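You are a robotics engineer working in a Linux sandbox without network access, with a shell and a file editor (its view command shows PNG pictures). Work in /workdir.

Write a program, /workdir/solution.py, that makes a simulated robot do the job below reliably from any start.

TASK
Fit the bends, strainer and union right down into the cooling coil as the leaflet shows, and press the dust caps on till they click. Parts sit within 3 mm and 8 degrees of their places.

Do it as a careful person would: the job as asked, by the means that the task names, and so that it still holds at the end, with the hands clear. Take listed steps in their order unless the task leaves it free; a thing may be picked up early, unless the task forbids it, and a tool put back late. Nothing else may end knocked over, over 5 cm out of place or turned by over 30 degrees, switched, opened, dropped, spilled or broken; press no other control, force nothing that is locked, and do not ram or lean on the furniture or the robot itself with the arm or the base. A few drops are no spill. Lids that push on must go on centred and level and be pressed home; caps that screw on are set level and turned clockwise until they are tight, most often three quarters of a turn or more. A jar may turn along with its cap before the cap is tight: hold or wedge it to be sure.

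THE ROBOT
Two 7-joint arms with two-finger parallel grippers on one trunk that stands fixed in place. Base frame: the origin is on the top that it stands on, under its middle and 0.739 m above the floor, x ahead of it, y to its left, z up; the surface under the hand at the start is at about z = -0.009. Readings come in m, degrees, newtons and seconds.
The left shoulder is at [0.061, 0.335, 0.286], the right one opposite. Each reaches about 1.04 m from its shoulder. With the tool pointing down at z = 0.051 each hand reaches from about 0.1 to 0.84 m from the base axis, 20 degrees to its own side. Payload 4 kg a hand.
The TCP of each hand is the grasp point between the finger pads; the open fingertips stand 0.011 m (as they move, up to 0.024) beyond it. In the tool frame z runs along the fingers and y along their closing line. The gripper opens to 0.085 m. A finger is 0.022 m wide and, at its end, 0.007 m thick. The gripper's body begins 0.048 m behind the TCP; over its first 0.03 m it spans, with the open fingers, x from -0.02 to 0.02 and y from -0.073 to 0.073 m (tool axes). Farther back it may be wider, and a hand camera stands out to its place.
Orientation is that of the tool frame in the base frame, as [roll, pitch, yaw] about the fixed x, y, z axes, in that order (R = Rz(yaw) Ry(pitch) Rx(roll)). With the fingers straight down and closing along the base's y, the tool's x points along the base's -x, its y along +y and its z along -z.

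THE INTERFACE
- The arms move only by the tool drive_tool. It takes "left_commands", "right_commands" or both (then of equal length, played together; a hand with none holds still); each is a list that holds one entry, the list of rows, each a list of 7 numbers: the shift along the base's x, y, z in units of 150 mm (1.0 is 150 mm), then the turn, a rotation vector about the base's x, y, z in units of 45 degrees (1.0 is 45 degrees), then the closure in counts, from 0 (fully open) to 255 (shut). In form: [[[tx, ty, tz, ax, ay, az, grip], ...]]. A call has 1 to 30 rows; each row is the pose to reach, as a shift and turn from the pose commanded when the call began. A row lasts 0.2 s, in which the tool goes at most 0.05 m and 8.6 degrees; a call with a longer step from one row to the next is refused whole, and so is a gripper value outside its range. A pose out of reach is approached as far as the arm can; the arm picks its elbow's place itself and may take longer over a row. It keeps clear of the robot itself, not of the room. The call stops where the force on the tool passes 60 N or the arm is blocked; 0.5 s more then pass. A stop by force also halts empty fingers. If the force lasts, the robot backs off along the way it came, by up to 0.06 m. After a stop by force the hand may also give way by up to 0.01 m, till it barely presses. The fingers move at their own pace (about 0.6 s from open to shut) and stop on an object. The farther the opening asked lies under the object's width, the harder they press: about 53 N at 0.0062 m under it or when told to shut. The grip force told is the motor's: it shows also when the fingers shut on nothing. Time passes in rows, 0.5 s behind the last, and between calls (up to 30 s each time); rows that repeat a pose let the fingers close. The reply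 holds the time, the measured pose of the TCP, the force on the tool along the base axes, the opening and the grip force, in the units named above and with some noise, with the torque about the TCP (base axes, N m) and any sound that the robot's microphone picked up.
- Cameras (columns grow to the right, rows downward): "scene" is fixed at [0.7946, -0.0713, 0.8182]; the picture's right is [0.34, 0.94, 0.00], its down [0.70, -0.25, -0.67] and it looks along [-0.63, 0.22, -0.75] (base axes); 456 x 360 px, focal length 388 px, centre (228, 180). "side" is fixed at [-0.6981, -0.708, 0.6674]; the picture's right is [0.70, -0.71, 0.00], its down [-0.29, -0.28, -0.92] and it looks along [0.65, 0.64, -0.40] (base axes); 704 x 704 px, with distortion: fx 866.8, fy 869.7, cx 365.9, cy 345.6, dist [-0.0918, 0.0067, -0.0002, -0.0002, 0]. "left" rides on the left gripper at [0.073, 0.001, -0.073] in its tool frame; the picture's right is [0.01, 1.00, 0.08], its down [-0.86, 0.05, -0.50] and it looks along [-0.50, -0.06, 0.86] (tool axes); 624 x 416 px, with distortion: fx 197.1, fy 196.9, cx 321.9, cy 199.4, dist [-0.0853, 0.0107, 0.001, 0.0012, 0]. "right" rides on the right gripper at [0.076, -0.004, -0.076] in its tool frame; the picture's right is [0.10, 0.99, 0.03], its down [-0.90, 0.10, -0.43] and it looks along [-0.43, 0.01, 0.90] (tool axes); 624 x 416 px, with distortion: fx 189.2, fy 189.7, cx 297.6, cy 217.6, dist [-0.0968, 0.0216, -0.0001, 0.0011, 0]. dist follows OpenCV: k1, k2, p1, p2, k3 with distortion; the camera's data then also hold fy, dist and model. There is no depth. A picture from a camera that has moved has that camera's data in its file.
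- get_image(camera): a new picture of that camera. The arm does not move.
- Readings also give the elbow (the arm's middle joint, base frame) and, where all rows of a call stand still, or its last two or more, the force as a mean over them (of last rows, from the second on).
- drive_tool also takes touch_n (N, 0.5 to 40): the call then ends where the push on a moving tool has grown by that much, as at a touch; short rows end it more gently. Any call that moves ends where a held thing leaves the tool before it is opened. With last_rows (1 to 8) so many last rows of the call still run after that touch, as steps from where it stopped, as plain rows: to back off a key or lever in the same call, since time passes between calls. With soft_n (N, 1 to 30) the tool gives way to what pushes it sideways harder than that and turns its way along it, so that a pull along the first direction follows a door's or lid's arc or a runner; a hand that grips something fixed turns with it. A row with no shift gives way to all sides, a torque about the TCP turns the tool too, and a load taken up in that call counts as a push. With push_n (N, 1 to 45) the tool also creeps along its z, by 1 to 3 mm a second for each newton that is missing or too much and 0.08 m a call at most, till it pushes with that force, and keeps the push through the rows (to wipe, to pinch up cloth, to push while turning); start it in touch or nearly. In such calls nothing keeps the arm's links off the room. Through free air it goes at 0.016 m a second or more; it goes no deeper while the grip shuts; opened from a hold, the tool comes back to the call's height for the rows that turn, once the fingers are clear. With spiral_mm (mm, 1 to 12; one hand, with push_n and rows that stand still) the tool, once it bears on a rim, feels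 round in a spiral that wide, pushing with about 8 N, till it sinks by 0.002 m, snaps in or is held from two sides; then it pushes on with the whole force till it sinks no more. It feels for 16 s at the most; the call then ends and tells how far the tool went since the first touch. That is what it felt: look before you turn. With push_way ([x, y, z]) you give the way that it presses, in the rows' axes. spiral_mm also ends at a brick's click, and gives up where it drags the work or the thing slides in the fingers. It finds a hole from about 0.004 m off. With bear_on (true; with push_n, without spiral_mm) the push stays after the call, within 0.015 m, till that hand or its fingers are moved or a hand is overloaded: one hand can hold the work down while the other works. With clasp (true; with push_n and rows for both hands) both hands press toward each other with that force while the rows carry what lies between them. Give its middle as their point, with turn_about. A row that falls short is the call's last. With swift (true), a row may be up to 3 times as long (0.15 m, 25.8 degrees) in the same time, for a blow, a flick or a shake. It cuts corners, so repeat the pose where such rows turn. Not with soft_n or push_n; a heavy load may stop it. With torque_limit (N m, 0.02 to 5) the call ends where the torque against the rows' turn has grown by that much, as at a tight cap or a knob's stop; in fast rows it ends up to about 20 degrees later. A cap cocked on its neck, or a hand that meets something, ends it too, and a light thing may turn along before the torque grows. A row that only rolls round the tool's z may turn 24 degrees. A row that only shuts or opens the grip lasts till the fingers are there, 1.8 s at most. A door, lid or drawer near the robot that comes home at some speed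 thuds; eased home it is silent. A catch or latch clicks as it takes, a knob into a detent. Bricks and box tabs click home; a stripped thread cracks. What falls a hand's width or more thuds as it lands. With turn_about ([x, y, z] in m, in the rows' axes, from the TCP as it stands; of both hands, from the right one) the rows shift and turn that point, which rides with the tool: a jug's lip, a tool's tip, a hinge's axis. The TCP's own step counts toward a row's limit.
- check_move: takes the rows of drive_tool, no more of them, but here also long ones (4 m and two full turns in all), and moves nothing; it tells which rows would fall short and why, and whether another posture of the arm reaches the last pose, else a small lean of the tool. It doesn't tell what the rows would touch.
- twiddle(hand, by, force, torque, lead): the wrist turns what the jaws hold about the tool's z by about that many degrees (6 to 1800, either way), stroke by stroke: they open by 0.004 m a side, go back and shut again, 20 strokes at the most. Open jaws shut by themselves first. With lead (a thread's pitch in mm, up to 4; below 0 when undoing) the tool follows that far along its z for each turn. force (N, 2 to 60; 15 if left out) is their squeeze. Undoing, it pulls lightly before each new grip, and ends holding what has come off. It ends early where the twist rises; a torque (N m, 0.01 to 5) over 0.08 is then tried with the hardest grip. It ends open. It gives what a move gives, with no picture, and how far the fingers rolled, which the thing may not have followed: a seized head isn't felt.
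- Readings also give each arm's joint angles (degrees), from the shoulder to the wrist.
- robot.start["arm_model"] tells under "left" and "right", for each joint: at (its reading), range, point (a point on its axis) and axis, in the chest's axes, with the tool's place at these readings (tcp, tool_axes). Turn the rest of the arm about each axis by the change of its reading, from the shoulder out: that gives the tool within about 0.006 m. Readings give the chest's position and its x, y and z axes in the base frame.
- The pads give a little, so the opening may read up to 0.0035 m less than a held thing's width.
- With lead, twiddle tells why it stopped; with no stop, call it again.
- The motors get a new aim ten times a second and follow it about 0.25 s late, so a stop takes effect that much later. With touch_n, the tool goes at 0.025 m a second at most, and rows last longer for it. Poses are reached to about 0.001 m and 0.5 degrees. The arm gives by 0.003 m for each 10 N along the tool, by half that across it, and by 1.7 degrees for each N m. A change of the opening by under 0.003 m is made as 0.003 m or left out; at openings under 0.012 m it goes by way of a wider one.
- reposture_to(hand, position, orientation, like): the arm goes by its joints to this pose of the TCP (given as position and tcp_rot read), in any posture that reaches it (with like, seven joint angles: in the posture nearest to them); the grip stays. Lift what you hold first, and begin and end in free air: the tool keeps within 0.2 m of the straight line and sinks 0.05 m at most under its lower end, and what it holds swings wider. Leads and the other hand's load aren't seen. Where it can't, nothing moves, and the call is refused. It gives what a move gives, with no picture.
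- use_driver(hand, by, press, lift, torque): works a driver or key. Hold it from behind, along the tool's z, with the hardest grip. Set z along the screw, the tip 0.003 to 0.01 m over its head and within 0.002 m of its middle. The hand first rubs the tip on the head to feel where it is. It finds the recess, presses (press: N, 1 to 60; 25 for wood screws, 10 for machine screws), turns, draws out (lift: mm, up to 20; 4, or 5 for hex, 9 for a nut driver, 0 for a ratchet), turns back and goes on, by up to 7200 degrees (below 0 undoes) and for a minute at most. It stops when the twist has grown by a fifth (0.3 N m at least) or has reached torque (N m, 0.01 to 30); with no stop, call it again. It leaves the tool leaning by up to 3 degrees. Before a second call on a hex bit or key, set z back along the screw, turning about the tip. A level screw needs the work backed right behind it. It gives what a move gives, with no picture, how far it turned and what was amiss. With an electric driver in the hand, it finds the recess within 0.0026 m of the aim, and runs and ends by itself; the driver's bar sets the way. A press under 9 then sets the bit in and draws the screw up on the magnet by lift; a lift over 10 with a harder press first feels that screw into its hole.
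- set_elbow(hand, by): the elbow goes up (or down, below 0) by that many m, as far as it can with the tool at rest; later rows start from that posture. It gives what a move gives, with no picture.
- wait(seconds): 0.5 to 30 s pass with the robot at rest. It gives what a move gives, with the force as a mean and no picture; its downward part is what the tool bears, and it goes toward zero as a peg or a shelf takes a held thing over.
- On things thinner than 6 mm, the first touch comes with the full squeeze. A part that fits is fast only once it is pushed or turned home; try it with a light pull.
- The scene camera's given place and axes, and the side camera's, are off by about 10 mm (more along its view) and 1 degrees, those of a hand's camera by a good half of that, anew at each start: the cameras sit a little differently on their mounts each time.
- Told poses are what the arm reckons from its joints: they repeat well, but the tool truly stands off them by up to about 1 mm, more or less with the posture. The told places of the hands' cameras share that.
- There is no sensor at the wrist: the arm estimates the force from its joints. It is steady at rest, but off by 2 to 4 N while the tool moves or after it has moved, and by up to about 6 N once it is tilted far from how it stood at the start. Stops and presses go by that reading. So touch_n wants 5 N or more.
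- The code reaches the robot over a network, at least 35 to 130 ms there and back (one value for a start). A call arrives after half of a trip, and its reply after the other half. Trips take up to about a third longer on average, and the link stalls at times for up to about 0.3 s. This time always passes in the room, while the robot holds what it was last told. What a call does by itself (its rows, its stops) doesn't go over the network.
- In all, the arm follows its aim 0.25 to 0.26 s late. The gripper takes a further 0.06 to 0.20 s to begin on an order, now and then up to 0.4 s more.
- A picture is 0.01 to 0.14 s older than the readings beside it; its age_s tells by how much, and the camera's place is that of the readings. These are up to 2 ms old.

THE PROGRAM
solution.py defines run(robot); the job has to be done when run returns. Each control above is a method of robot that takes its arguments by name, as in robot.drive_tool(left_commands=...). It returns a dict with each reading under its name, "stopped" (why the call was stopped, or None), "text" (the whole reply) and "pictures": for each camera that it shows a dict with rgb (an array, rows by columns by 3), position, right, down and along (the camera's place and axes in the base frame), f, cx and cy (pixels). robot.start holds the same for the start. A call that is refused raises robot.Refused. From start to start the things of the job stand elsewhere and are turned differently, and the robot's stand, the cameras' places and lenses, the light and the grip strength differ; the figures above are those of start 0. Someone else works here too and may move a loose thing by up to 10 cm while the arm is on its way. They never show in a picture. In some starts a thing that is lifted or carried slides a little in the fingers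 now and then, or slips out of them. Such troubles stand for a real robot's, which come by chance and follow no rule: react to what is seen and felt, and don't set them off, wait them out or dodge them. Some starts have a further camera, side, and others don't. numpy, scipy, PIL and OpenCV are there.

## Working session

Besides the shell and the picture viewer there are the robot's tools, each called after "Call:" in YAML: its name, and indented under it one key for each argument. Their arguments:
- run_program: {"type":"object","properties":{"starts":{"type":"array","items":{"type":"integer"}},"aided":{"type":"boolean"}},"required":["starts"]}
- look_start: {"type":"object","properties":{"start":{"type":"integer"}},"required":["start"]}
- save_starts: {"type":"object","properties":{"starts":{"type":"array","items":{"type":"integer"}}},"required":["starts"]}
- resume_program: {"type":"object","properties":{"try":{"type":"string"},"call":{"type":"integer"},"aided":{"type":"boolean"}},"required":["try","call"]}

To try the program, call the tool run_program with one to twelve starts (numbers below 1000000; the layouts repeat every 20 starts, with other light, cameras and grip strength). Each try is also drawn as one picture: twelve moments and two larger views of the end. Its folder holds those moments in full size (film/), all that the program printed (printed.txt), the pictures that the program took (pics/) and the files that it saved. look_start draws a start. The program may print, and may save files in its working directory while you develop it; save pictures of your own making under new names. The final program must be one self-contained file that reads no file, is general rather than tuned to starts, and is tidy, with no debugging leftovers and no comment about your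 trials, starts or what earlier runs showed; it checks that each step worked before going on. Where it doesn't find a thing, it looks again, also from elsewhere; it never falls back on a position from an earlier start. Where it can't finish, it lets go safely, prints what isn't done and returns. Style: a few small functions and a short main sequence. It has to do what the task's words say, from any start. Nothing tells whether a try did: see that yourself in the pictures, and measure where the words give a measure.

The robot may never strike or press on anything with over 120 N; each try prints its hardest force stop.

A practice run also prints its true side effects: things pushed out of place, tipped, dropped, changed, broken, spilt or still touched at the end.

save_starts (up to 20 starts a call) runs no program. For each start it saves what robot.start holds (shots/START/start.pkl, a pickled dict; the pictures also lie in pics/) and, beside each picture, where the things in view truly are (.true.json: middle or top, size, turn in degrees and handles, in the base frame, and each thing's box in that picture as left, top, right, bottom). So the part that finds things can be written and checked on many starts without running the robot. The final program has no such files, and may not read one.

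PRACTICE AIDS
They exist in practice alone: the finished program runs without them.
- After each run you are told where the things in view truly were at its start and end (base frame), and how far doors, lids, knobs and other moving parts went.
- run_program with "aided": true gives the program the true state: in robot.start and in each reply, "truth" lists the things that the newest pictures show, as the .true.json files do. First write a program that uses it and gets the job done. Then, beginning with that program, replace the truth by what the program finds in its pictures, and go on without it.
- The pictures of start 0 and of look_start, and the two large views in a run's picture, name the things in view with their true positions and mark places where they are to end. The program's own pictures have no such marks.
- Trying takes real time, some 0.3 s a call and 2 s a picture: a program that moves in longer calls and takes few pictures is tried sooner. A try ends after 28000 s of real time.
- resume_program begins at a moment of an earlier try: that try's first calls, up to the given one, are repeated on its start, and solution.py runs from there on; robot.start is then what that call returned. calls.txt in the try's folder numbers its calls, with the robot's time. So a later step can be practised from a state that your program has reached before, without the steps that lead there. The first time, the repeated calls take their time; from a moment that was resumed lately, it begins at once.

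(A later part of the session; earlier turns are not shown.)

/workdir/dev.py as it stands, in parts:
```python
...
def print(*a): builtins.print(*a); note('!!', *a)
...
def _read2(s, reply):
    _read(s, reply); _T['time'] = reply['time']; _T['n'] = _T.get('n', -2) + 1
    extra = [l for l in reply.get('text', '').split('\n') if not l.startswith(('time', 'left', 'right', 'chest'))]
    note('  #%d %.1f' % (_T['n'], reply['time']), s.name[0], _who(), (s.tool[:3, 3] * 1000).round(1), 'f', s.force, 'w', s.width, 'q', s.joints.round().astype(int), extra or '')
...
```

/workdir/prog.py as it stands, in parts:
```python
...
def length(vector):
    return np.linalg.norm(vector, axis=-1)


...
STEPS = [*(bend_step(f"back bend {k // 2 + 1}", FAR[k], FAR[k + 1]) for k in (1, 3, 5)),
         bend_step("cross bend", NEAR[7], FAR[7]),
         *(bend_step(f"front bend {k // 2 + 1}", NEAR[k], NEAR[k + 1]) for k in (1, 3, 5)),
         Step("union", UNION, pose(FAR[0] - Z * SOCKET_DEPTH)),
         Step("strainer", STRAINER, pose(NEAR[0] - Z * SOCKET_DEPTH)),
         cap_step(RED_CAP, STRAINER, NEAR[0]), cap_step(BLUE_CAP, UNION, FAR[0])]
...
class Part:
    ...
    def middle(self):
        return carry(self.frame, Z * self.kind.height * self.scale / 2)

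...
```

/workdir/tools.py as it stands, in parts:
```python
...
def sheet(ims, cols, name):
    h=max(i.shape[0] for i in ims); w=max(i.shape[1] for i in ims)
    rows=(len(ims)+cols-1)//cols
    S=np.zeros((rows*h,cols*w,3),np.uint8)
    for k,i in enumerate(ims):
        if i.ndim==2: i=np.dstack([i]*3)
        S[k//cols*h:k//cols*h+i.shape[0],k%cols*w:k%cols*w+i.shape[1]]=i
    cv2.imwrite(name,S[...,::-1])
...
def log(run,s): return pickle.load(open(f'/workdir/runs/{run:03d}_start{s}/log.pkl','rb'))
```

Call:
run_program:
  starts: [0,1,3,4,5,6,11,12,14,16,17,19]
  aided: true

```text
start 0: the program ran to its end; ended at 30 s after 15 calls; force stops 0; side effects: none; picture: runs/009_start0/film.png
truly, at the start (base frame, m): copper return bend middle [0.137, 0.316, 0.021], turned 43.0 degrees; copper return bend middle [0.138, 0.161, 0.021], turned 139.0 degrees; copper return bend middle [0.222, 0.292, 0.021], turned 89.0 degrees; copper return bend middle [0.221, 0.221, 0.021], turned 89.0 degrees; copper return bend middle [0.27, 0.292, 0.021], turned 89.0 degrees; copper return bend middle [0.269, 0.22, 0.021], turned 89.0 degrees; copper return bend middle [0.365, 0.278, 0.021], turned -38.0 degrees; copper inlet strainer middle [0.193, -0.298, 0.031], turned -172.0 degrees; brass outlet union middle [0.244, -0.188, 0.026], turned 151.0 degrees; red dust cap middle [0.1, -0.148, -0.002], turned 62.0 degrees; blue dust cap middle [0.137, -0.208, 0.01], turned -105.0 degrees; coil leaflet middle [0.531, 0.045, 0.123], turned -92.0 degrees; blue shirt middle [0.256, 0.498, 0.038], its own corners (two of the hem, then the upper outer ends) [[0.263, 0.404, -0.002], [0.237, 0.509, -0.004], [0.384, 0.416, 0.006], [0.195, 0.43, -0.004]],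 the middle of its top edge [0.29, 0.608, -0.001], 12% lying open; small cooling coil middle [0.228, 0.017, 0.05], turned -91.0 degrees; washing basket middle [0.279, 0.506, 0.033], turned -1.0 degrees; coil job board middle [0.256, 0.016, 0.003], turned -91.0 degrees
truly, at the end (base frame, m): copper return bend middle [0.137, 0.316, 0.021], turned 43.0 degrees; copper return bend middle [0.138, 0.161, 0.021], turned 139.0 degrees; copper return bend middle [0.222, 0.292, 0.021], turned 89.0 degrees; copper return bend middle [0.221, 0.221, 0.021], turned 89.0 degrees; copper return bend middle [0.27, 0.292, 0.021], turned 89.0 degrees; copper return bend middle [0.269, 0.22, 0.021], turned 89.0 degrees; copper return bend middle [0.365, 0.278, 0.021], turned -38.0 degrees; copper inlet strainer middle [0.193, -0.298, 0.031], turned -172.0 degrees; brass outlet union middle [0.244, -0.188, 0.026], turned 151.0 degrees; red dust cap middle [0.1, -0.148, -0.002], turned 62.0 degrees; blue dust cap middle [0.137, -0.208, 0.01], turned -105.0 degrees; blue shirt middle [0.256, 0.498, 0.038], its own corners (two of the hem, then the upper outer ends) [[0.263, 0.404, -0.002], [0.237, 0.509, -0.004], [0.384, 0.416, 0.006], [0.195, 0.43, -0.004]], the middle of its top edge [0.29, 0.608, -0.001], 12% lying open; washing basket middle [0.279, 0.506, 0.033], turned -1.0 degrees
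Not done: no free way for the right arm

start 1: the program ran to its end; ended at 500 s after 278 calls; force stops 0; side effects: none; picture: runs/009_start1/film.png
truly, at the start (base frame, m): copper return bend middle [0.16, 0.221, 0.002], turned 105.0 degrees; copper return bend middle [0.234, 0.191, 0.026], turned 89.0 degrees; copper return bend middle [0.282, 0.26, 0.026], turned 89.0 degrees; copper return bend middle [0.281, 0.19, 0.026], turned 89.0 degrees; copper return bend middle [0.329, 0.26, 0.026], turned 86.0 degrees; copper return bend middle [0.328, 0.19, 0.026], turned 89.0 degrees; copper return bend middle [0.368, 0.33, 0.002], turned -81.0 degrees; copper inlet strainer middle [0.303, -0.212, 0.036], turned -67.0 degrees; brass outlet union middle [0.315, -0.342, 0.02], turned 38.0 degrees; red dust cap middle [0.233, -0.213, 0.015], turned 132.0 degrees; blue dust cap middle [0.2, -0.245, 0.015], turned -96.0 degrees; small cooling coil middle [0.287, -0.011, 0.054], turned -91.0 degrees; blue shirt middle [0.315, 0.47, 0.044], its own corners (two of the hem, then the upper outer ends) [[0.322, 0.377, 0.004], [0.296, 0.482, 0.002], [0.443, 0.388, 0.012], [0.254, 0.402, 0.001]], the middle of its top edge [0.349, 0.581, 0.005], 12% lying open; coil leaflet middle [0.571, -0.047, 0.129], turned -90.0 degrees; washing basket middle [0.338, 0.478, 0.04], turned -1.0 degrees; coil job board middle [0.315, -0.011, 0.008], turned -91.0 degrees
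truly, at the end (base frame, m): copper return bend middle [0.16, 0.221, 0.002], turned 105.0 degrees; copper return bend middle [0.286, -0.115, 0.11], turned -31.0 degrees; copper return bend middle [0.275, 0.056, 0.11], turned 89.0 degrees; copper return bend middle [0.301, 0.041, 0.11], turned 89.0 degrees; copper return bend middle [0.3, -0.019, 0.11], turned 89.0 degrees; copper return bend middle [0.299, -0.078, 0.11], turned 89.0 degrees; copper return bend middle [0.368, 0.33, 0.002], turned -81.0 degrees; copper inlet strainer middle [0.276, 0.101, 0.12], turned -1.0 degrees; brass outlet union middle [0.302, 0.085, 0.116], turned 149.0 degrees; red dust cap middle [0.276, 0.101, 0.146], turned -165.0 degrees; blue dust cap middle [0.302, 0.085, 0.138], turned -16.0 degrees; blue shirt middle [0.315, 0.47, 0.044], its own corners (two of the hem, then the upper outer ends) [[0.322, 0.377, 0.004], [0.296, 0.482, 0.002], [0.443, 0.388, 0.012], [0.254, 0.402, 0.001]], the middle of its top edge [0.349, 0.581, 0.005], 12% lying open; washing basket middle [0.338, 0.478, 0.04], turned -1.0 degrees

start 3: the program ran to its end; ended at 803 s after 412 calls; force stops 0; side effects: none; picture: runs/009_start3/film.png
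truly, at the start (base frame, m): copper return bend middle [0.16, 0.318, 0.025], turned 132.0 degrees; copper return bend middle [0.149, 0.22, 0.019], turned -151.0 degrees; copper return bend middle [0.262, 0.356, 0.03], turned 95.0 degrees; copper return bend middle [0.268, 0.285, 0.03], turned 95.0 degrees; copper return bend middle [0.308, 0.36, 0.03], turned 95.0 degrees; copper return bend middle [0.315, 0.29, 0.03], turned 95.0 degrees; copper return bend middle [0.355, 0.365, 0.03], turned 95.0 degrees; copper inlet strainer middle [0.364, -0.101, 0.04], turned -6.0 degrees; brass outlet union middle [0.313, -0.23, 0.035], turned 70.0 degrees; red dust cap middle [0.275, -0.112, 0.019], turned -104.0 degrees; blue dust cap middle [0.284, -0.187, 0.019], turned -133.0 degrees; blue shirt middle [0.272, 0.566, 0.048], its own corners (two of the hem, then the upper outer ends) [[0.289, 0.474, 0.007], [0.252, 0.575, 0.005], [0.408, 0.498, 0.016], [0.219, 0.492, 0.005]], the middle of its top edge [0.294, 0.679, 0.009], 12% lying open; small cooling coil middle [0.297, 0.085, 0.058], turned -85.0 degrees; washing basket middle [0.294, 0.577, 0.041], turned 5.0 degrees; coil leaflet middle [0.579, 0.098, 0.133], turned -86.0 degrees; coil job board middle [0.325, 0.087, 0.012], turned -85.0 degrees
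truly, at the end (base frame, m): copper return bend middle [0.161, 0.319, 0.025], turned 133.0 degrees; copper return bend middle [0.316, 0.019, 0.115], turned 95.0 degrees; copper return bend middle [0.307, -0.019, 0.115], turned 155.0 degrees; copper return bend middle [0.278, 0.151, 0.115], turned 95.0 degrees; copper return bend middle [0.283, 0.091, 0.115], turned 95.0 degrees; copper return bend middle [0.305, 0.138, 0.115], turned 95.0 degrees; copper return bend middle [0.31, 0.079, 0.115], turned 95.0 degrees; copper inlet strainer middle [0.273, 0.196, 0.124], turned 33.0 degrees; brass outlet union middle [0.301, 0.183, 0.12], turned 154.0 degrees; red dust cap middle [0.273, 0.196, 0.151], turned -25.0 degrees; blue dust cap middle [0.298, -0.135, 0.019], turned -135.0 degrees; blue shirt middle [0.272, 0.566, 0.048], its own corners (two of the hem, then the upper outer ends) [[0.289, 0.474, 0.007], [0.252, 0.575, 0.005], [0.408, 0.498, 0.016], [0.219, 0.492, 0.005]], the middle of its top edge [0.294, 0.679, 0.009], 12% lying open; washing basket middle [0.294, 0.577, 0.041], turned 5.0 degrees
red cap on the strainer: the right arm did not get through (None)
red cap on the strainer: the fingers missed the red cap
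SKIP red cap on the strainer
blue cap on the union: the fingers missed the blue cap
blue cap on the union: the fingers missed the blue cap
SKIP blue cap on the union

start 4: the program ran to its end; ended at 639 s after 340 calls; force stops 0; side effects: none; picture: runs/009_start4/film.png
truly, at the start (base frame, m): copper return bend middle [0.155, 0.316, 0.012], turned -69.0 degrees; copper return bend middle [0.201, 0.154, 0.023], turned 25.0 degrees; copper return bend middle [0.272, 0.333, 0.023], turned 93.0 degrees; copper return bend middle [0.276, 0.264, 0.023], turned 93.0 degrees; copper return bend middle [0.318, 0.336, 0.023], turned 93.0 degrees; copper return bend middle [0.322, 0.266, 0.023], turned 93.0 degrees; copper return bend middle [0.364, 0.339, 0.023], turned 93.0 degrees; copper inlet strainer middle [0.326, -0.133, 0.033], turned -68.0 degrees; brass outlet union middle [0.275, -0.243, 0.028], turned 43.0 degrees; red dust cap middle [0.227, -0.042, 0.012], turned 110.0 degrees; blue dust cap middle [0.18, -0.167, 0.001], turned 20.0 degrees; small cooling coil middle [0.296, 0.065, 0.051], turned -87.0 degrees; coil job board middle [0.324, 0.067, 0.006], turned -87.0 degrees; coil leaflet middle [0.586, 0.102, 0.126], turned -83.0 degrees; blue shirt middle [0.289, 0.547, 0.041], its own corners (two of the hem, then the upper outer ends) [[0.302, 0.454, 0.001], [0.27, 0.557, -0.001], [0.422, 0.474, 0.01], [0.233, 0.475, -0.001]], the middle of its top edge [0.315, 0.659, 0.003], 12% lying open; washing basket middle [0.311, 0.557, 0.038], turned 3.0 degrees
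truly, at the end (base frame, m): copper return bend middle [0.064, 0.42, -0.001], turned 45.0 degrees; copper return bend middle [0.303, -0.038, 0.107], turned -27.0 degrees; copper return bend middle [0.283, 0.072, 0.107], turned 93.0 degrees; copper return bend middle [0.28, 0.131, 0.107], turned 93.0 degrees; copper return bend middle [0.307, 0.117, 0.107], turned 93.0 degrees; copper return bend middle [0.31, 0.058, 0.107], turned 93.0 degrees; copper return bend middle [0.313, 0.0, 0.107], turned 93.0 degrees; copper inlet strainer middle [0.277, 0.175, 0.116], turned 3.0 degrees; brass outlet union middle [0.304, 0.162, 0.112], turned 158.0 degrees; red dust cap middle [0.277, 0.175, 0.143], turned 124.0 degrees; blue dust cap middle [0.304, 0.162, 0.134], turned -12.0 degrees; blue shirt middle [0.289, 0.547, 0.041], its own corners (two of the hem, then the upper outer ends) [[0.302, 0.454, 0.001], [0.27, 0.557, -0.001], [0.422, 0.474, 0.01], [0.233, 0.475, -0.001]], the middle of its top edge [0.315, 0.659, 0.003], 12% lying open; washing basket middle [0.311, 0.557, 0.038], turned 3.0 degrees
front bend 3: the part slipped out of the fingers
front bend 3: the fingers missed the bend
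SKIP front bend 3

start 5: the program ran to its end; ended at 662 s after 373 calls; force stops 0; side effects: coil inlet cap is still touched; picture: runs/009_start5/film.png
truly, at the start (base frame, m): copper return bend middle [0.218, 0.282, 0.024], turned 93.0 degrees; copper return bend middle [0.222, 0.211, 0.024], turned -85.0 degrees; copper return bend middle [0.265, 0.284, 0.024], turned 93.0 degrees; copper return bend middle [0.269, 0.213, 0.024], turned -85.0 degrees; copper return bend middle [0.312, 0.287, 0.024], turned 93.0 degrees; copper return bend middle [0.316, 0.216, 0.024], turned 93.0 degrees; copper return bend middle [0.408, 0.299, 0.024], turned 26.0 degrees; copper inlet strainer middle [0.369, -0.168, 0.033], turned -93.0 degrees; brass outlet union middle [0.376, -0.334, 0.018], turned -75.0 degrees; red dust cap middle [0.201, -0.21, 0.012], turned 45.0 degrees; blue dust cap middle [0.267, -0.299, 0.012], turned 160.0 degrees; small cooling coil middle [0.29, 0.011, 0.052], turned -87.0 degrees; coil job board middle [0.318, 0.012, 0.006], turned -87.0 degrees; coil leaflet middle [0.58, 0.099, 0.126], turned -87.0 degrees; blue shirt middle [0.283, 0.493, 0.041], its own corners (two of the hem, then the upper outer ends) [[0.297, 0.399, 0.001], [0.264, 0.502, -0.001], [0.417, 0.42, 0.009], [0.228, 0.42, -0.001]], the middle of its top edge [0.309, 0.605, 0.002], 12% lying open; washing basket middle [0.306, 0.502, 0.038], turned 3.0 degrees
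truly, at the end (base frame, m): copper return bend middle [0.273, 0.077, 0.109], turned 93.0 degrees; copper return bend middle [0.277, 0.017, 0.109], turned -87.0 degrees; copper return bend middle [0.28, -0.043, 0.109], turned 93.0 degrees; copper return bend middle [0.269, 0.213, 0.024], turned -85.0 degrees; copper return bend middle [0.3, 0.064, 0.109], turned 93.0 degrees; copper return bend middle [0.307, -0.056, 0.109], turned 93.0 degrees; copper return bend middle [0.296, -0.095, 0.109], turned -27.0 degrees; copper inlet strainer middle [0.271, 0.122, 0.119], turned -92.0 degrees; brass outlet union middle [0.298, 0.109, 0.114], turned 78.0 degrees; red dust cap middle [0.275, 0.121, 0.181], turned 48.0 degrees; blue dust cap middle [0.267, -0.299, 0.012], turned 160.0 degrees; small cooling coil middle [0.29, 0.01, 0.052], turned -87.0 degrees; coil job board middle [0.318, 0.012, 0.006], turned -87.0 degrees; coil leaflet middle [0.58, 0.099, 0.126], turned -87.0 degrees; blue shirt middle [0.283, 0.493, 0.041], its own corners (two of the hem, then the upper outer ends) [[0.297, 0.399, 0.001], [0.264, 0.502, -0.001], [0.417, 0.42, 0.009], [0.228, 0.42, -0.001]], the middle of its top edge [0.309, 0.605, 0.002], 12% lying open; washing basket middle [0.306, 0.502, 0.038], turned 3.0 degrees
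back bend 2: the part slipped out of the fingers
back bend 2: the fingers missed the bend
SKIP back bend 2
red cap on the strainer: the red cap does not go home
~~^^^^^^^^^^^^^^^
  File "solution.py", line 886, in run
    fit(arms, bench, step)
    ~~~^^^^^^^^^^^^^^^^^^^
  File "solution.py", line 971, in fit
    try: _fit(arms, bench, step)
         ~~~~^^^^^^^^^^^^^^^^^^^
  File "solution.py", line 870, in fit
    recover(arms, bench)
    ~~~~~~~^^^^^^^^^^^^^
  File "solution.py", line 850, in recover
    raise SystemExit("holding")
SystemExit: holding

start 6: the program ran to its end; ended at 468 s after 246 calls; force stops 0; side effects: coil inlet is still touched; picture: runs/009_start6/film.png
truly, at the start (base frame, m): copper return bend middle [0.175, 0.292, 0.026], turned -68.0 degrees; copper return bend middle [0.139, 0.142, 0.002], turned -154.0 degrees; copper return bend middle [0.25, 0.32, 0.026], turned 95.0 degrees; copper return bend middle [0.256, 0.25, 0.026], turned 95.0 degrees; copper return bend middle [0.296, 0.324, 0.026], turned 92.0 degrees; copper return bend middle [0.302, 0.254, 0.026], turned 95.0 degrees; copper return bend middle [0.343, 0.328, 0.026], turned 95.0 degrees; copper inlet strainer middle [0.317, -0.149, 0.035], turned 114.0 degrees; brass outlet union middle [0.361, -0.246, 0.031], turned -32.0 degrees; red dust cap middle [0.167, -0.132, 0.003], turned -87.0 degrees; blue dust cap middle [0.179, -0.179, 0.003], turned -130.0 degrees; small cooling coil middle [0.282, 0.05, 0.054], turned -85.0 degrees; coil leaflet middle [0.576, 0.062, 0.129], turned -83.0 degrees; coil job board middle [0.31, 0.053, 0.008], turned -85.0 degrees; blue shirt middle [0.262, 0.532, 0.044], its own corners (two of the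 hem, then the upper outer ends) [[0.278, 0.439, 0.003], [0.242, 0.541, 0.001], [0.397, 0.463, 0.012], [0.208, 0.458, 0.001]], the middle of its top edge [0.285, 0.645, 0.005], 12% lying open; washing basket middle [0.284, 0.542, 0.039], turned 5.0 degrees
truly, at the end (base frame, m): copper return bend middle [0.268, 0.056, 0.11], turned -85.0 degrees; copper return bend middle [0.139, 0.142, 0.002], turned -154.0 degrees; copper return bend middle [0.29, -0.054, 0.11], turned 155.0 degrees; copper return bend middle [0.3, -0.016, 0.11], turned 95.0 degrees; copper return bend middle [0.263, 0.115, 0.11], turned 95.0 degrees; copper return bend middle [0.29, 0.103, 0.11], turned 95.0 degrees; copper return bend middle [0.295, 0.044, 0.11], turned 95.0 degrees; copper inlet strainer middle [0.259, 0.159, 0.127], turned -175.0 degrees; brass outlet union middle [0.285, 0.147, 0.115], turned 79.0 degrees; red dust cap middle [0.167, -0.132, 0.003], turned -87.0 degrees; blue dust cap middle [0.179, -0.179, 0.003], turned -130.0 degrees; small cooling coil middle [0.281, 0.05, 0.054], turned -85.0 degrees; coil job board middle [0.31, 0.053, 0.008], turned -85.0 degrees; coil leaflet middle [0.576, 0.062, 0.129], turned -83.0 degrees; blue shirt middle [0.262, 0.532, 0.044], its own corners (two of the hem, then the upper outer ends) [[0.278, 0.439, 0.003], [0.242, 0.541, 0.001], [0.397, 0.463, 0.012], [0.208, 0.458, 0.001]], the middle of its top edge [0.285, 0.645, 0.005], 12% lying open; washing basket middle [0.284, 0.542, 0.039], turned 5.0 degrees
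strainer: the right arm did not get through (None)
~~^^^^^^^^^^^^^^^
  File "solution.py", line 886, in run
    fit(arms, bench, step)
    ~~~^^^^^^^^^^^^^^^^^^^
  File "solution.py", line 971, in fit
    try: _fit(arms, bench, step)
         ~~~~^^^^^^^^^^^^^^^^^^^
  File "solution.py", line 870, in fit
    recover(arms, bench)
    ~~~~~~~^^^^^^^^^^^^^
  File "solution.py", line 850, in recover
    raise SystemExit("holding")
SystemExit: holding

start 11: the program ran to its end; ended at 629 s after 336 calls; force stops 0; side effects: none; picture: runs/009_start11/film.png
truly, at the start (base frame, m): copper return bend middle [0.262, 0.227, 0.031], turned 85.0 degrees; copper return bend middle [0.255, 0.153, 0.031], turned 86.0 degrees; copper return bend middle [0.282, 0.273, 0.031], turned 177.0 degrees; copper return bend middle [0.304, 0.149, 0.031], turned 85.0 degrees; copper return bend middle [0.36, 0.218, 0.031], turned 85.0 degrees; copper return bend middle [0.353, 0.145, 0.031], turned 85.0 degrees; copper return bend middle [0.486, 0.242, 0.031], turned 71.0 degrees; copper inlet strainer middle [0.365, -0.233, 0.041], turned -138.0 degrees; brass outlet union middle [0.279, -0.381, 0.037], turned -96.0 degrees; red dust cap middle [0.191, -0.288, 0.02], turned 11.0 degrees; blue dust cap middle [0.223, -0.345, 0.02], turned -80.0 degrees; small cooling coil middle [0.295, -0.063, 0.061], turned -95.0 degrees; coil leaflet middle [0.598, -0.033, 0.133], turned -98.0 degrees; coil job board middle [0.325, -0.065, 0.013], turned -95.0 degrees; blue shirt middle [0.36, 0.415, 0.048], its own corners (two of the hem, then the upper outer ends) [[0.36, 0.321, 0.007], [0.342, 0.427, 0.006], [0.482, 0.323, 0.016], [0.295, 0.352, 0.005]], the middle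 of its top edge [0.402, 0.522, 0.009], 12% lying open; washing basket middle [0.383, 0.421, 0.045], turned -5.0 degrees
truly, at the end (base frame, m): copper return bend middle [0.288, 0.008, 0.12], turned 85.0 degrees; copper return bend middle [0.314, -0.01, 0.12], turned 85.0 degrees; copper return bend middle [0.282, 0.273, 0.031], turned 177.0 degrees; copper return bend middle [0.308, -0.072, 0.12], turned 85.0 degrees; copper return bend middle [0.302, -0.134, 0.12], turned 85.0 degrees; copper return bend middle [0.285, -0.172, 0.12], turned -35.0 degrees; copper return bend middle [0.282, -0.054, 0.12], turned 85.0 degrees; copper inlet strainer middle [0.292, 0.055, 0.13], turned -156.0 degrees; brass outlet union middle [0.318, 0.037, 0.126], turned -80.0 degrees; red dust cap middle [0.292, 0.055, 0.158], turned 54.0 degrees; blue dust cap middle [0.318, 0.037, 0.149], turned -95.0 degrees; blue shirt middle [0.36, 0.415, 0.048], its own corners (two of the hem, then the upper outer ends) [[0.36, 0.321, 0.007], [0.342, 0.427, 0.006], [0.482, 0.323, 0.016], [0.295, 0.352, 0.005]], the middle of its top edge [0.402, 0.522, 0.009], 12% lying open; washing basket middle [0.383, 0.421, 0.045], turned -5.0 degrees
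front bend 3: no bend can be gripped
front bend 3: the fingers missed the bend
SKIP front bend 3

start 12: the program ran to its end; ended at 547 s after 301 calls; force stops 0; side effects: none; picture: runs/009_start12/film.png
truly, at the start (base frame, m): copper return bend middle [0.202, 0.259, 0.027], turned 94.0 degrees; copper return bend middle [0.208, 0.19, 0.027], turned 94.0 degrees; copper return bend middle [0.248, 0.263, 0.027], turned 94.0 degrees; copper return bend middle [0.254, 0.194, 0.027], turned 94.0 degrees; copper return bend middle [0.295, 0.266, 0.027], turned 94.0 degrees; copper return bend middle [0.3, 0.197, 0.027], turned 94.0 degrees; copper return bend middle [0.438, 0.257, 0.022], turned -174.0 degrees; copper inlet strainer middle [0.312, -0.2, 0.036], turned 141.0 degrees; brass outlet union middle [0.374, -0.262, 0.032], turned -64.0 degrees; red dust cap middle [0.207, -0.213, 0.016], turned -144.0 degrees; blue dust cap middle [0.228, -0.273, 0.016], turned -116.0 degrees; small cooling coil middle [0.278, -0.004, 0.055], turned -86.0 degrees; coil leaflet middle [0.578, -0.002, 0.13], turned -84.0 degrees; coil job board middle [0.306, -0.002, 0.01], turned -86.0 degrees; blue shirt middle [0.261, 0.478, 0.045], its own corners (two of the hem, then the upper outer ends) [[0.277, 0.385, 0.005], [0.242, 0.487, 0.003], [0.396, 0.408, 0.013], [0.207, 0.405, 0.003]], the middle of its top edge [0.285, 0.591, 0.006], 12% lying open; washing basket middle [0.283, 0.488, 0.042], turned 4.0 degrees
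truly, at the end (base frame, m): copper return bend middle [0.292, -0.01, 0.11], turned 94.0 degrees; copper return bend middle [0.296, -0.068, 0.11], turned 94.0 degrees; copper return bend middle [0.286, -0.105, 0.11], turned 154.0 degrees; copper return bend middle [0.261, 0.062, 0.11], turned 94.0 degrees; copper return bend middle [0.265, 0.003, 0.11], turned 94.0 degrees; copper return bend middle [0.288, 0.049, 0.11], turned 94.0 degrees; copper return bend middle [0.439, 0.257, 0.022], turned -175.0 degrees; copper inlet strainer middle [0.258, 0.106, 0.12], turned -146.0 degrees; brass outlet union middle [0.284, 0.093, 0.115], turned 49.0 degrees; red dust cap middle [0.258, 0.106, 0.146], turned -116.0 degrees; blue dust cap middle [0.284, 0.093, 0.138], turned -116.0 degrees; blue shirt middle [0.261, 0.478, 0.045], its own corners (two of the hem, then the upper outer ends) [[0.277, 0.385, 0.005], [0.242, 0.487, 0.003], [0.396, 0.408, 0.013], [0.207, 0.405, 0.003]], the middle of its top edge [0.285, 0.591, 0.006], 12% lying open; washing basket middle [0.283, 0.488, 0.042], turned 4.0 degrees

start 14: the program ran to its end; ended at 775 s after 438 calls; force stops 0; side effects: none; picture: runs/009_start14/film.png
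truly, at the start (base frame, m): copper return bend middle [0.172, 0.344, 0.03], turned 91.0 degrees; copper return bend middle [0.156, 0.203, 0.03], turned -130.0 degrees; copper return bend middle [0.219, 0.345, 0.03], turned 91.0 degrees; copper return bend middle [0.221, 0.274, 0.03], turned 93.0 degrees; copper return bend middle [0.267, 0.346, 0.03], turned 91.0 degrees; copper return bend middle [0.268, 0.275, 0.03], turned 91.0 degrees; copper return bend middle [0.345, 0.307, 0.03], turned -98.0 degrees; copper inlet strainer middle [0.259, -0.131, 0.039], turned -48.0 degrees; brass outlet union middle [0.297, -0.255, 0.024], turned 39.0 degrees; red dust cap middle [0.193, -0.145, 0.018], turned 59.0 degrees; blue dust cap middle [0.185, -0.21, 0.018], turned 37.0 degrees; small cooling coil middle [0.236, 0.071, 0.058], turned -89.0 degrees; coil leaflet middle [0.526, 0.136, 0.132], turned -91.0 degrees; coil job board middle [0.264, 0.072, 0.012], turned -89.0 degrees; blue shirt middle [0.245, 0.553, 0.047], its own corners (two of the hem, then the upper outer ends) [[0.255, 0.46, 0.007], [0.225, 0.564, 0.005], [0.376, 0.476, 0.015], [0.187, 0.483, 0.005]], the middle of its top edge [0.274, 0.665, 0.008], 12% lying open; washing basket middle [0.267, 0.562, 0.041], turned 1.0 degrees
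truly, at the end (base frame, m): copper return bend middle [0.172, 0.344, 0.03], turned 91.0 degrees; copper return bend middle [0.223, 0.079, 0.115], turned 91.0 degrees; copper return bend middle [0.221, 0.138, 0.115], turned 91.0 degrees; copper return bend middle [0.249, 0.064, 0.115], turned 91.0 degrees; copper return bend middle [0.238, -0.034, 0.115], turned 151.0 degrees; copper return bend middle [0.25, 0.004, 0.115], turned 91.0 degrees; copper return bend middle [0.247, 0.124, 0.115], turned -89.0 degrees; copper inlet strainer middle [0.22, 0.184, 0.124], turned 16.0 degrees; brass outlet union middle [0.247, 0.169, 0.12], turned 75.0 degrees; red dust cap middle [0.22, 0.184, 0.151], turned 73.0 degrees; blue dust cap middle [0.247, 0.169, 0.143], turned 45.0 degrees; blue shirt middle [0.245, 0.553, 0.047], its own corners (two of the hem, then the upper outer ends) [[0.255, 0.46, 0.007], [0.225, 0.564, 0.005], [0.376, 0.476, 0.015], [0.187, 0.483, 0.005]], the middle of its top edge [0.274, 0.665, 0.008], 12% lying open; washing basket middle [0.267, 0.562, 0.041], turned 1.0 degrees
front bend 3: the fingers met something beside the bend
front bend 3: the fingers missed the bend
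SKIP front bend 3
union: the part slipped out of the fingers

start 16: the program ran to its end; ended at 515 s after 288 calls; force stops 0; side effects: none; picture: runs/009_start16/film.png
truly, at the start (base frame, m): copper return bend middle [0.278, 0.318, 0.03], turned 85.0 degrees; copper return bend middle [0.205, 0.205, 0.011], turned -31.0 degrees; copper return bend middle [0.327, 0.314, 0.03], turned 85.0 degrees; copper return bend middle [0.321, 0.239, 0.03], turned 85.0 degrees; copper return bend middle [0.377, 0.31, 0.03], turned -94.0 degrees; copper return bend middle [0.371, 0.235, 0.03], turned 84.0 degrees; copper return bend middle [0.492, 0.263, 0.03], turned 167.0 degrees; copper inlet strainer middle [0.316, -0.19, 0.04], turned 61.0 degrees; brass outlet union middle [0.335, -0.3, 0.035], turned -152.0 degrees; red dust cap middle [0.208, -0.15, 0.018], turned -71.0 degrees; blue dust cap middle [0.253, -0.241, 0.018], turned 170.0 degrees; small cooling coil middle [0.314, 0.025, 0.06], turned -95.0 degrees; blue shirt middle [0.375, 0.503, 0.045], its own corners (two of the hem, then the upper outer ends) [[0.376, 0.409, 0.005], [0.357, 0.516, 0.003], [0.497, 0.413, 0.014], [0.31, 0.44, 0.003]], the middle of its top edge [0.416, 0.611, 0.006], 12% lying open; washing basket middle [0.398, 0.51, 0.04], turned -5.0 degrees; coil job board middle [0.343, 0.023, 0.011], turned -95.0 degrees; coil leaflet middle [0.617, -0.002, 0.13], turned -93.0 degrees
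truly, at the end (base frame, m): copper return bend middle [0.301, 0.034, 0.119], turned 85.0 degrees; copper return bend middle [0.204, 0.205, 0.011], turned -32.0 degrees; copper return bend middle [0.322, -0.047, 0.119], turned 85.0 degrees; copper return bend middle [0.332, 0.079, 0.119], turned 85.0 degrees; copper return bend middle [0.305, -0.085, 0.119], turned 145.0 degrees; copper return bend middle [0.327, 0.016, 0.119], turned 85.0 degrees; copper return bend middle [0.306, 0.097, 0.119], turned 85.0 degrees; copper inlet strainer middle [0.309, 0.144, 0.129], turned 40.0 degrees; brass outlet union middle [0.336, 0.126, 0.125], turned -35.0 degrees; red dust cap middle [0.309, 0.144, 0.158], turned -4.0 degrees; blue dust cap middle [0.336, 0.126, 0.149], turned 160.0 degrees; blue shirt middle [0.375, 0.503, 0.045], its own corners (two of the hem, then the upper outer ends) [[0.376, 0.409, 0.005], [0.357, 0.516, 0.003], [0.497, 0.413, 0.014], [0.31, 0.44, 0.003]], the middle of its top edge [0.416, 0.611, 0.006], 12% lying open; washing basket middle [0.398, 0.51, 0.04], turned -5.0 degrees

start 17: the program ran to its end; ended at 547 s after 305 calls; force stops 0; side effects: none; picture: runs/009_start17/film.png
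truly, at the start (base frame, m): copper return bend middle [0.141, 0.37, 0.003], turned -98.0 degrees; copper return bend middle [0.159, 0.202, 0.026], turned -91.0 degrees; copper return bend middle [0.265, 0.353, 0.026], turned -95.0 degrees; copper return bend middle [0.256, 0.284, 0.026], turned 83.0 degrees; copper return bend middle [0.311, 0.347, 0.026], turned 83.0 degrees; copper return bend middle [0.302, 0.278, 0.026], turned 83.0 degrees; copper return bend middle [0.357, 0.342, 0.026], turned 83.0 degrees; copper inlet strainer middle [0.237, -0.114, 0.036], turned 44.0 degrees; brass outlet union middle [0.264, -0.14, 0.031], turned 146.0 degrees; red dust cap middle [0.107, -0.037, 0.004], turned 33.0 degrees; blue dust cap middle [0.176, -0.154, 0.015], turned -98.0 degrees; coil leaflet middle [0.538, 0.026, 0.129], turned -95.0 degrees; small cooling coil middle [0.242, 0.086, 0.054], turned -97.0 degrees; coil job board middle [0.269, 0.082, 0.009], turned -97.0 degrees; blue shirt middle [0.319, 0.561, 0.044], its own corners (two of the hem, then the upper outer ends) [[0.316, 0.467, 0.004], [0.302, 0.574, 0.002], [0.438, 0.466, 0.013], [0.252, 0.5, 0.002]], the middle of its top edge [0.365, 0.667, 0.006], 12% lying open; washing basket middle [0.343, 0.567, 0.04], turned -7.0 degrees
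truly, at the end (base frame, m): copper return bend middle [0.141, 0.37, 0.003], turned -98.0 degrees; copper return bend middle [0.23, -0.016, 0.109], turned -37.0 degrees; copper return bend middle [0.237, 0.153, 0.109], turned -97.0 degrees; copper return bend middle [0.254, 0.077, 0.109], turned 83.0 degrees; copper return bend middle [0.23, 0.095, 0.109], turned 83.0 degrees; copper return bend middle [0.247, 0.019, 0.109], turned 83.0 degrees; copper return bend middle [0.261, 0.136, 0.109], turned 83.0 degrees; copper inlet strainer middle [0.243, 0.197, 0.119], turned 24.0 degrees; brass outlet union middle [0.266, 0.18, 0.115], turned -127.0 degrees; red dust cap middle [0.243, 0.197, 0.145], turned 54.0 degrees; blue dust cap middle [0.266, 0.18, 0.137], turned -97.0 degrees; blue shirt middle [0.319, 0.561, 0.044], its own corners (two of the hem, then the upper outer ends) [[0.316, 0.467, 0.004], [0.302, 0.574, 0.002], [0.438, 0.466, 0.013], [0.252, 0.5, 0.002]], the middle of its top edge [0.365, 0.667, 0.006], 12% lying open; washing basket middle [0.343, 0.567, 0.04], turned -7.0 degrees
red cap on the strainer: the fingers missed the red cap

start 19: the program ran to its end; ended at 486 s after 285 calls; force stops 0; side effects: none; picture: runs/009_start19/film.png
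truly, at the start (base frame, m): copper return bend middle [0.147, 0.353, 0.022], turned 15.0 degrees; copper return bend middle [0.182, 0.299, 0.027], turned -37.0 degrees; copper return bend middle [0.261, 0.412, 0.027], turned 92.0 degrees; copper return bend middle [0.263, 0.34, 0.027], turned 92.0 degrees; copper return bend middle [0.308, 0.413, 0.027], turned 92.0 degrees; copper return bend middle [0.311, 0.342, 0.027], turned 92.0 degrees; copper return bend middle [0.362, 0.444, 0.027], turned -116.0 degrees; copper inlet strainer middle [0.305, -0.069, 0.037], turned -88.0 degrees; brass outlet union middle [0.307, -0.136, 0.033], turned -147.0 degrees; red dust cap middle [0.197, -0.014, 0.016], turned 171.0 degrees; blue dust cap middle [0.27, -0.182, 0.016], turned -58.0 degrees; blue shirt middle [0.285, 0.598, 0.045], its own corners (two of the hem, then the upper outer ends) [[0.296, 0.504, 0.004], [0.266, 0.608, 0.002], [0.417, 0.521, 0.013], [0.228, 0.527, 0.002]], the middle of its top edge [0.314, 0.709, 0.006], 12% lying open; washing basket middle [0.307, 0.607, 0.04], turned 2.0 degrees; small cooling coil middle [0.279, 0.135, 0.056], turned -88.0 degrees; coil leaflet middle [0.572, 0.154, 0.129], turned -86.0 degrees; coil job board middle [0.308, 0.136, 0.009], turned -88.0 degrees
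truly, at the end (base frame, m): copper return bend middle [0.148, 0.352, 0.022], turned 14.0 degrees; copper return bend middle [0.283, 0.029, 0.113], turned -29.0 degrees; copper return bend middle [0.264, 0.203, 0.113], turned 91.0 degrees; copper return bend middle [0.292, 0.128, 0.113], turned 92.0 degrees; copper return bend middle [0.291, 0.189, 0.113], turned 92.0 degrees; copper return bend middle [0.294, 0.068, 0.113], turned 91.0 degrees; copper return bend middle [0.266, 0.142, 0.113], turned -89.0 degrees; copper inlet strainer middle [0.262, 0.249, 0.123], turned -14.0 degrees; brass outlet union middle [0.289, 0.234, 0.119], turned -43.0 degrees; red dust cap middle [0.262, 0.249, 0.15], turned -164.0 degrees; blue dust cap middle [0.289, 0.234, 0.141], turned 32.0 degrees; blue shirt middle [0.285, 0.598, 0.045], its own corners (two of the hem, then the upper outer ends) [[0.296, 0.504, 0.004], [0.266, 0.608, 0.002], [0.417, 0.521, 0.013], [0.228, 0.527, 0.002]], the middle of its top edge [0.314, 0.709, 0.006], 12% lying open; washing basket middle [0.307, 0.607, 0.04], turned 2.0 degrees
```

```bash
cd /workdir
c() { sed -E 's/ +/ /g; s/fit\.//g; s/ q \[[^]]*\]//' | cut -c1-${1:-170}; }
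echo 4; grep -B5 "slipped" runs/009_start4/out.txt | c 330; grep "PLAN front bend 3" runs/009_start4/out.txt | c
echo 5; grep -B3 "slipped" runs/009_start5/out.txt | c 330; grep -B8 "does not go" runs/009_start5/out.txt | c
echo 14; grep -B3 "slipped" runs/009_start14/out.txt | c 330;  grep -B1 "met some" runs/009_start14/out.txt | c 300;grep "PLAN front bend 3" runs/009_start14/out.txt | c
echo 6; grep -B3 "get through" runs/009_start6/out.txt | head -4| c 400
echo 3; grep -B2 "get through" runs/009_start3/out.txt | c 400; grep -B1 "missed" runs/009_start{3,5,11,14,17}/out.txt | grep -v "!!\|--" | c; tail -4 runs/009_start0/out.txt | c
```

```text
4
 #194 341.8 r pick.settle.move.drive [156.8 312.6 39.5] f [-0.1 -0.5 1.4] w 0.0256 
 #195 342.8 r pick.settle.move.drive [157.5 311.4 40.6] f [ 0.9 -1.8 -1.6] w 0.0256 
 #196 344.5 r pick.set_fingers.drive [157.1 311.8 40.6] f [ 0.9 -1.4 0.7] w 0.0108 
 #197 345.9 r pick.move.drive [156.3 311.6 65.2] f [ 0.7 0.4 -2.2] w 0.0108 
 #198 347.3 r insert.travel.move.drive [181.2 280.5 200.5] f [ 0.2 -1.3 -0.7] w 0.0 ['heard: thud', 'stopped in row 5 (right hand): the held thing left the tool; the commanded pose is now the measured one']
!! front bend 3: the part slipped out of the fingers
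PLAN front bend 3 right final cost 5.0 lean 15 15 [0.155 0.316 0.0115] w 0.0118 0.2s
PLAN front bend 3 right final cost 2.9 lean 0 0 [0.272 0.333 0.0227] w 0.0118 0.7s
5
 #94 193.6 l pick.set_fingers.drive [316. 216.2 53.1] f [ 0.4 1.9 -1.7] w 0.0112 ['head pan, tilt: [6.3, 62.5]']
 #95 195.0 l pick.move.drive [316.3 216.2 78.4] f [ 1.3 0.7 -1.2] w 0.0112 ['head pan, tilt: [6.3, 62.5]']
 #96 197.0 l insert.travel.move.drive [328.8 105.3 203.3] f [ 1.4 2.4 -0.3] w 0.0 ['head pan, tilt: [6.3, 62.5]', 'heard: thud', 'stopped in row 8 (left hand): the held thing left the tool; the commanded pose is now the measured one']
!! back bend 2: the part slipped out of the fingers
 #366 653.4 l insert.settle.move.drive [276.9 119.4 179.9] f [ 0.7 0.9 -1.2] w 0.0148 ['head pan, tilt: [6.3, 62.5]']
 #367 654.4 l insert.settle.move.drive [275.8 119.3 179.7] f [ 0.7 1. -1. ] w 0.0148 ['head pan, tilt: [6.3, 62.5]']
 #368 656.6 l insert.press.move.drive [275.9 120.6 165.8] f [ 0.9 0.5 -0.7] w 0.0148 ['head pan, tilt: [6.3, 62.5]']
 #369 657.6 l insert.press.drive [276.3 120.4 163.3] f [ 1.3 0.7 -0.5] w 0.0148 ['head pan, tilt: [6.3, 62.5]']
 #370 658.6 l insert.press.drive [275.5 120. 161. ] f [ 2. 0.5 -0.2] w 0.0148 ['head pan, tilt: [6.3, 62.5]']
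 #371 659.6 l insert.press.drive [276.1 120.3 160.1] f [1.5 0.8 4.6] w 0.0148 ['head pan, tilt: [6.3, 62.5]']
 #372 660.6 l insert.press.drive [276.1 120.3 160.1] f [1.7 0.9 4.7] w 0.0148 ['head pan, tilt: [6.3, 62.5]']
 #373 661.6 l insert.move.drive [275.7 119.9 186.4] f [ 0. 0.8 -2.7] w 0.0148 ['head pan, tilt: [6.3, 62.5]']
!! red cap on the strainer: the red cap does not go home
Traceback (most recent call last):
 File "solution.py", line 862, in fit
 insert(plan, bench, step)
 ~~~~~~^^^^^^^^^^^^^^^^^^^
 File "solution.py", line 844, in insert
 raise Setback(f"the {step.kind.name} does not go home")
<run_path>.Setback: the red cap does not go home
14
 #292 529.6 l pick.set_fingers.drive [ 296.9 -254.5 48.2] f [0.1 1.3 0.8] w 0.0205 
 #293 531.0 l pick.move.drive [ 297.7 -254.9 73.2] f [ 0.9 0.8 -2.8] w 0.0205 
 #294 534.6 l insert.travel.move.drive [321.9 4.9 229.9] f [-0.1 -1.3 0.6] w 0.0 ['heard: thud', 'stopped in row 15 (left hand): the held thing left the tool; the commanded pose is now the measured one']
!! union: the part slipped out of the fingers
 #204 354.4 r pick.move.drive [172.3 325.3 74.2] f [-0.5 -3.5 2.7] w 0.026 
!! front bend 3: the fingers met something beside the bend
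PLAN front bend 3 right final cost 8.7 lean 30 30 [0.172 0.344 0.0289] w 0.0121 0.3s
PLAN front bend 3 right final cost 5.6 lean 30 30 [0.156 0.203 0.0289] w 0.0121 1.1s
6
 #244 465.8 r insert.press.drive [259.9 162. 144.9] f [ -3.2 -11.2 52.9] w 0.0173 
 #245 466.8 r insert.press.drive [259.8 161.7 145. ] f [ 0.3 0. 19.1] w 0.0173 
 #246 467.8 r insert.move.drive [259. 158.9 152.5] f [-1.5 0.9 0.3] w 0.0173 
!! strainer: the right arm did not get through (None)
3
 #261 449.2 r insert.let_go.set_fingers.drive [272.7 195. 168.3] f [0.4 0.5 0.3] w 0.0216 
 #262 450.6 r insert.let_go.move.drive [272. 191.4 205.3] f [-0.3 0.3 0.4] w 0.0216 
!! red cap on the strainer: the right arm did not get through (None)
runs/009_start3/out.txt- #303 534.9 l pick.set_fingers.drive [ 275.3 -112.1 38.7] f [-2.9 -1.1 -3. ] w 0.0 
runs/009_start3/out.txt- #342 621.3 l pick.set_fingers.drive [ 284.3 -186.9 37.7] f [-2.1 -1.5 0.5] w 0.0 
runs/009_start3/out.txt- #381 721.2 l pick.set_fingers.drive [ 283.7 -187.2 38.2] f [-1.3 -1.6 -0.4] w 0.0 
runs/009_start5/out.txt- #133 277.2 l pick.set_fingers.drive [311.6 287.4 53.3] f [0.7 0.1 0.4] w 0.0 ['head pan, tilt: [6.3, 62.5]']
runs/009_start11/out.txt- #212 410.7 l pick.set_fingers.drive [261.9 223. 59.7] f [ 1.3 -1.7 1.6] w 0.0 
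runs/009_start14/out.txt- #248 449.9 r pick.set_fingers.drive [150.9 196.9 55.7] f [-0.8 -2.3 -0.9] w 0.0 
runs/009_start17/out.txt- #230 402.0 r pick.set_fingers.drive [105.6 -36.1 26.5] f [-1.8 -2.4 -0.5] w 0.0 
 #14 24.7 r calibrate.touch_rim.set_fingers.drive [245.2 -21.2 259.8] f [ 0.6 -2.2 1.2] w 0.0 
!! Not done: no free way for the right arm
 #15 30.1 r park.swing [ 359.8 -500.3 450.3] f [ 1.2 -0.2 -0.2] w 0.0 
END real 28 s
```

```bash
cd /workdir && cat > c.sh <<'EOF'
#!/bin/bash
sed -E "s/ +/ /g; s/fit\.//g; s/ q \[[^]]*\]//; s/'head pan[^]]*\]',? ?//; s/\.move//; s/\.drive//; s/ \[\]//; s/\[ /[/g" | cut -c1-${1:-170}
EOF
chmod +x c.sh; sed -i "s/'right', 'chest'))\]/'right', 'chest', 'head'))]/" dev.py
grep -A40 "PLAN red" runs/009_start5/out.txt | grep press | head -13 | ./c.sh
cat > t_ev.py <<'EOF'
from tools import *
import sys
run=int(sys.argv[1])
for s in map(int,sys.argv[2:]):
    D=log(run,s); known=[np.array(t['centre']) for t in D['truth']]; print('start',s)
    for i,v in enumerate(D['views']):
        for t in v['truth'] or []:
            c=np.array(t['centre'])
            if min(np.linalg.norm(c-k) for k in known)>.004:
                known.append(c)
                if c[2]<.085 or (t.get('tilt') or 0)>8: print('  ',i,v['who'][:14],v['time'],t['name'][-8:],c,t.get('tilt'))
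        if v['load']:
            from prog import *
            k=[s.kind for s in STEPS if s.kind.name==v['load'][0]][0]; m=Part(k,v['tool']@v['load'][1],v['bench']['scale']).middle()
            T=[t for t in v['truth'] or [] if length(m-t['centre'])<.02]
            if T and (length(m-T[0]['centre'])>.002 or T[0]['tilt']>2): print('   slid',i,k.name,((T[0]['centre']-m)@v['tool'][:3,:3]*1000).round(1),T[0]['tilt'])
EOF
python3 t_ev.py 9 1 3 4 5 6 11 12 14 16 17 19; python3 t_ev.py 8 2 8
```

```text
 #328 611.5 l insert.press [272.5 120.5 174. ] f [0.4 0.9 -0.3] w 0.0156 ["stopped in row 6 (left hand): the force on the tool changed by as much as was asked; the comman
 #329 612.5 l insert.press [272.7 120.9 173.7] f [0.4 1.3 4.1] w 0.0156
 #330 613.5 l insert.press [272.9 120.1 173.6] f [0.5 1.9 8.9] w 0.0156
 #331 614.5 l insert.press [273.1 120.1 170.8] f [-0.3 1. 8.1] w 0.0156
 #332 615.5 l insert.press [272. 120.5 168.2] f [0.6 -0.9 2. ] w 0.0156
 #333 616.5 l insert.press [273.1 119.7 167.3] f [0.5 0.4 13. ] w 0.0156
 #334 617.5 l insert.press [273.4 119.4 166.8] f [1.2 0.2 16.1] w 0.0156
 #335 618.5 l insert.press [271.3 121.4 160.4] f [0.1 0. 8.6] w 0.0152
 #336 619.5 l insert.press [271. 121.5 160.5] f [0.3 -0.4 4.8] w 0.0152
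 #340 624.9 l insert.press [271.3 122.1 165.6] f [0.4 1.6 0. ] w 0.0152
 #341 625.9 l insert.press [270.9 122.6 162.5] f [0.6 1.4 -0.3] w 0.0152
 #342 626.9 l insert.press [271.2 122.4 161. ] f [1. 1.4 0.6] w 0.0152
 #343 627.9 l insert.press [272. 121.5 160.7] f [0.9 2.1 6.6] w 0.0152
start 1
   slid 40 bend [-0.1 -0.9 -0.4] 4
start 2
   23 fit.pick 133.2 se plate [ 0.316  0.239 -0.305] 0
   slid 24 bend [ 0.4 -0.2 -0.7] 3Traceback (most recent call last):
  File "/workdir/t_ev.py", line 5, in <module>
    D=log(run,s); known=[np.array(t['centre']) for t in D['truth']]; print('start',s)
  File "/workdir/tools.py", line 29, in log
    def log(run,s): return pickle.load(open(f'/workdir/runs/{run:03d}_start{s}/log.pkl','rb'))
                                                            ^^^^^^^^^
TypeError: unsupported format string passed to function.__format__
Traceback (most recent call last):
  File "/workdir/t_ev.py", line 5, in <module>
    D=log(run,s); known=[np.array(t['centre']) for t in D['truth']]; print('start',s)
  File "/workdir/tools.py", line 29, in log
    def log(run,s): return pickle.load(open(f'/workdir/runs/{run:03d}_start{s}/log.pkl','rb'))
                                                            ^^^^^^^^^
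TypeError: unsupported format string passed to function.__format__
```

```bash
cd /workdir && sed -i 's/^run=int/from prog import *\nRUN=int/; s/log(run,s)/log(RUN,s)/; /^            from prog/d' t_ev.py && python3 t_ev.py 9 3 4 5 6 11 12 14 16 17 19; python3 t_ev.py 8 8; python3 -c "
from tools import *
V=log(9,5)['views']; A=[v['picture']['rgb'] for v in V[-3:]]
i=[k for k,v in enumerate(V) if 'survey' in v['who']]
A+=[V[k]['picture']['rgb'] for k in (i[1],i[7],i[9])]
sheet([cv2.resize(a,None,fx=.8,fy=.8,interpolation=cv2.INTER_AREA) for a in A],3,'v/a.png')"
```

```text
start 3
   slid 48 red cap [ 0.2 -0.  -2.7] 0
   75 fit.fit.survey 641.6 dust cap [ 0.298 -0.135  0.019] 0
start 4
   42 fit.fit.survey 355.4 urn bend [ 0.064  0.42  -0.001] 91
start 5
   27 fit.fit.survey 207.0 urn bend [0.335 0.242 0.031] 0
   slid 53 bend [ 2.1 -0.7  7. ] 2
start 6
start 11
start 12
   slid 43 bend [-0.1  0.4  4. ] 0
start 14
   slid 24 bend [-1.4  0.6 -0.8] 3
   slid 33 bend [ 0.4 -0.  -0.3] 3
   68 fit.fit.survey 549.0 et union [ 0.328 -0.037  0.035] 0
   slid 87 red cap [ 1.3  0.9 -2. ] 0
start 16
start 17
   slid 24 bend [ 0.8  0.4 -1.5] 3
   48 fit.fit.survey 412.9 dust cap [0.108 0.027 0.004] 0
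start 19
start 8
   slid 33 bend [ 1.   0.1 -1.2] 3
```

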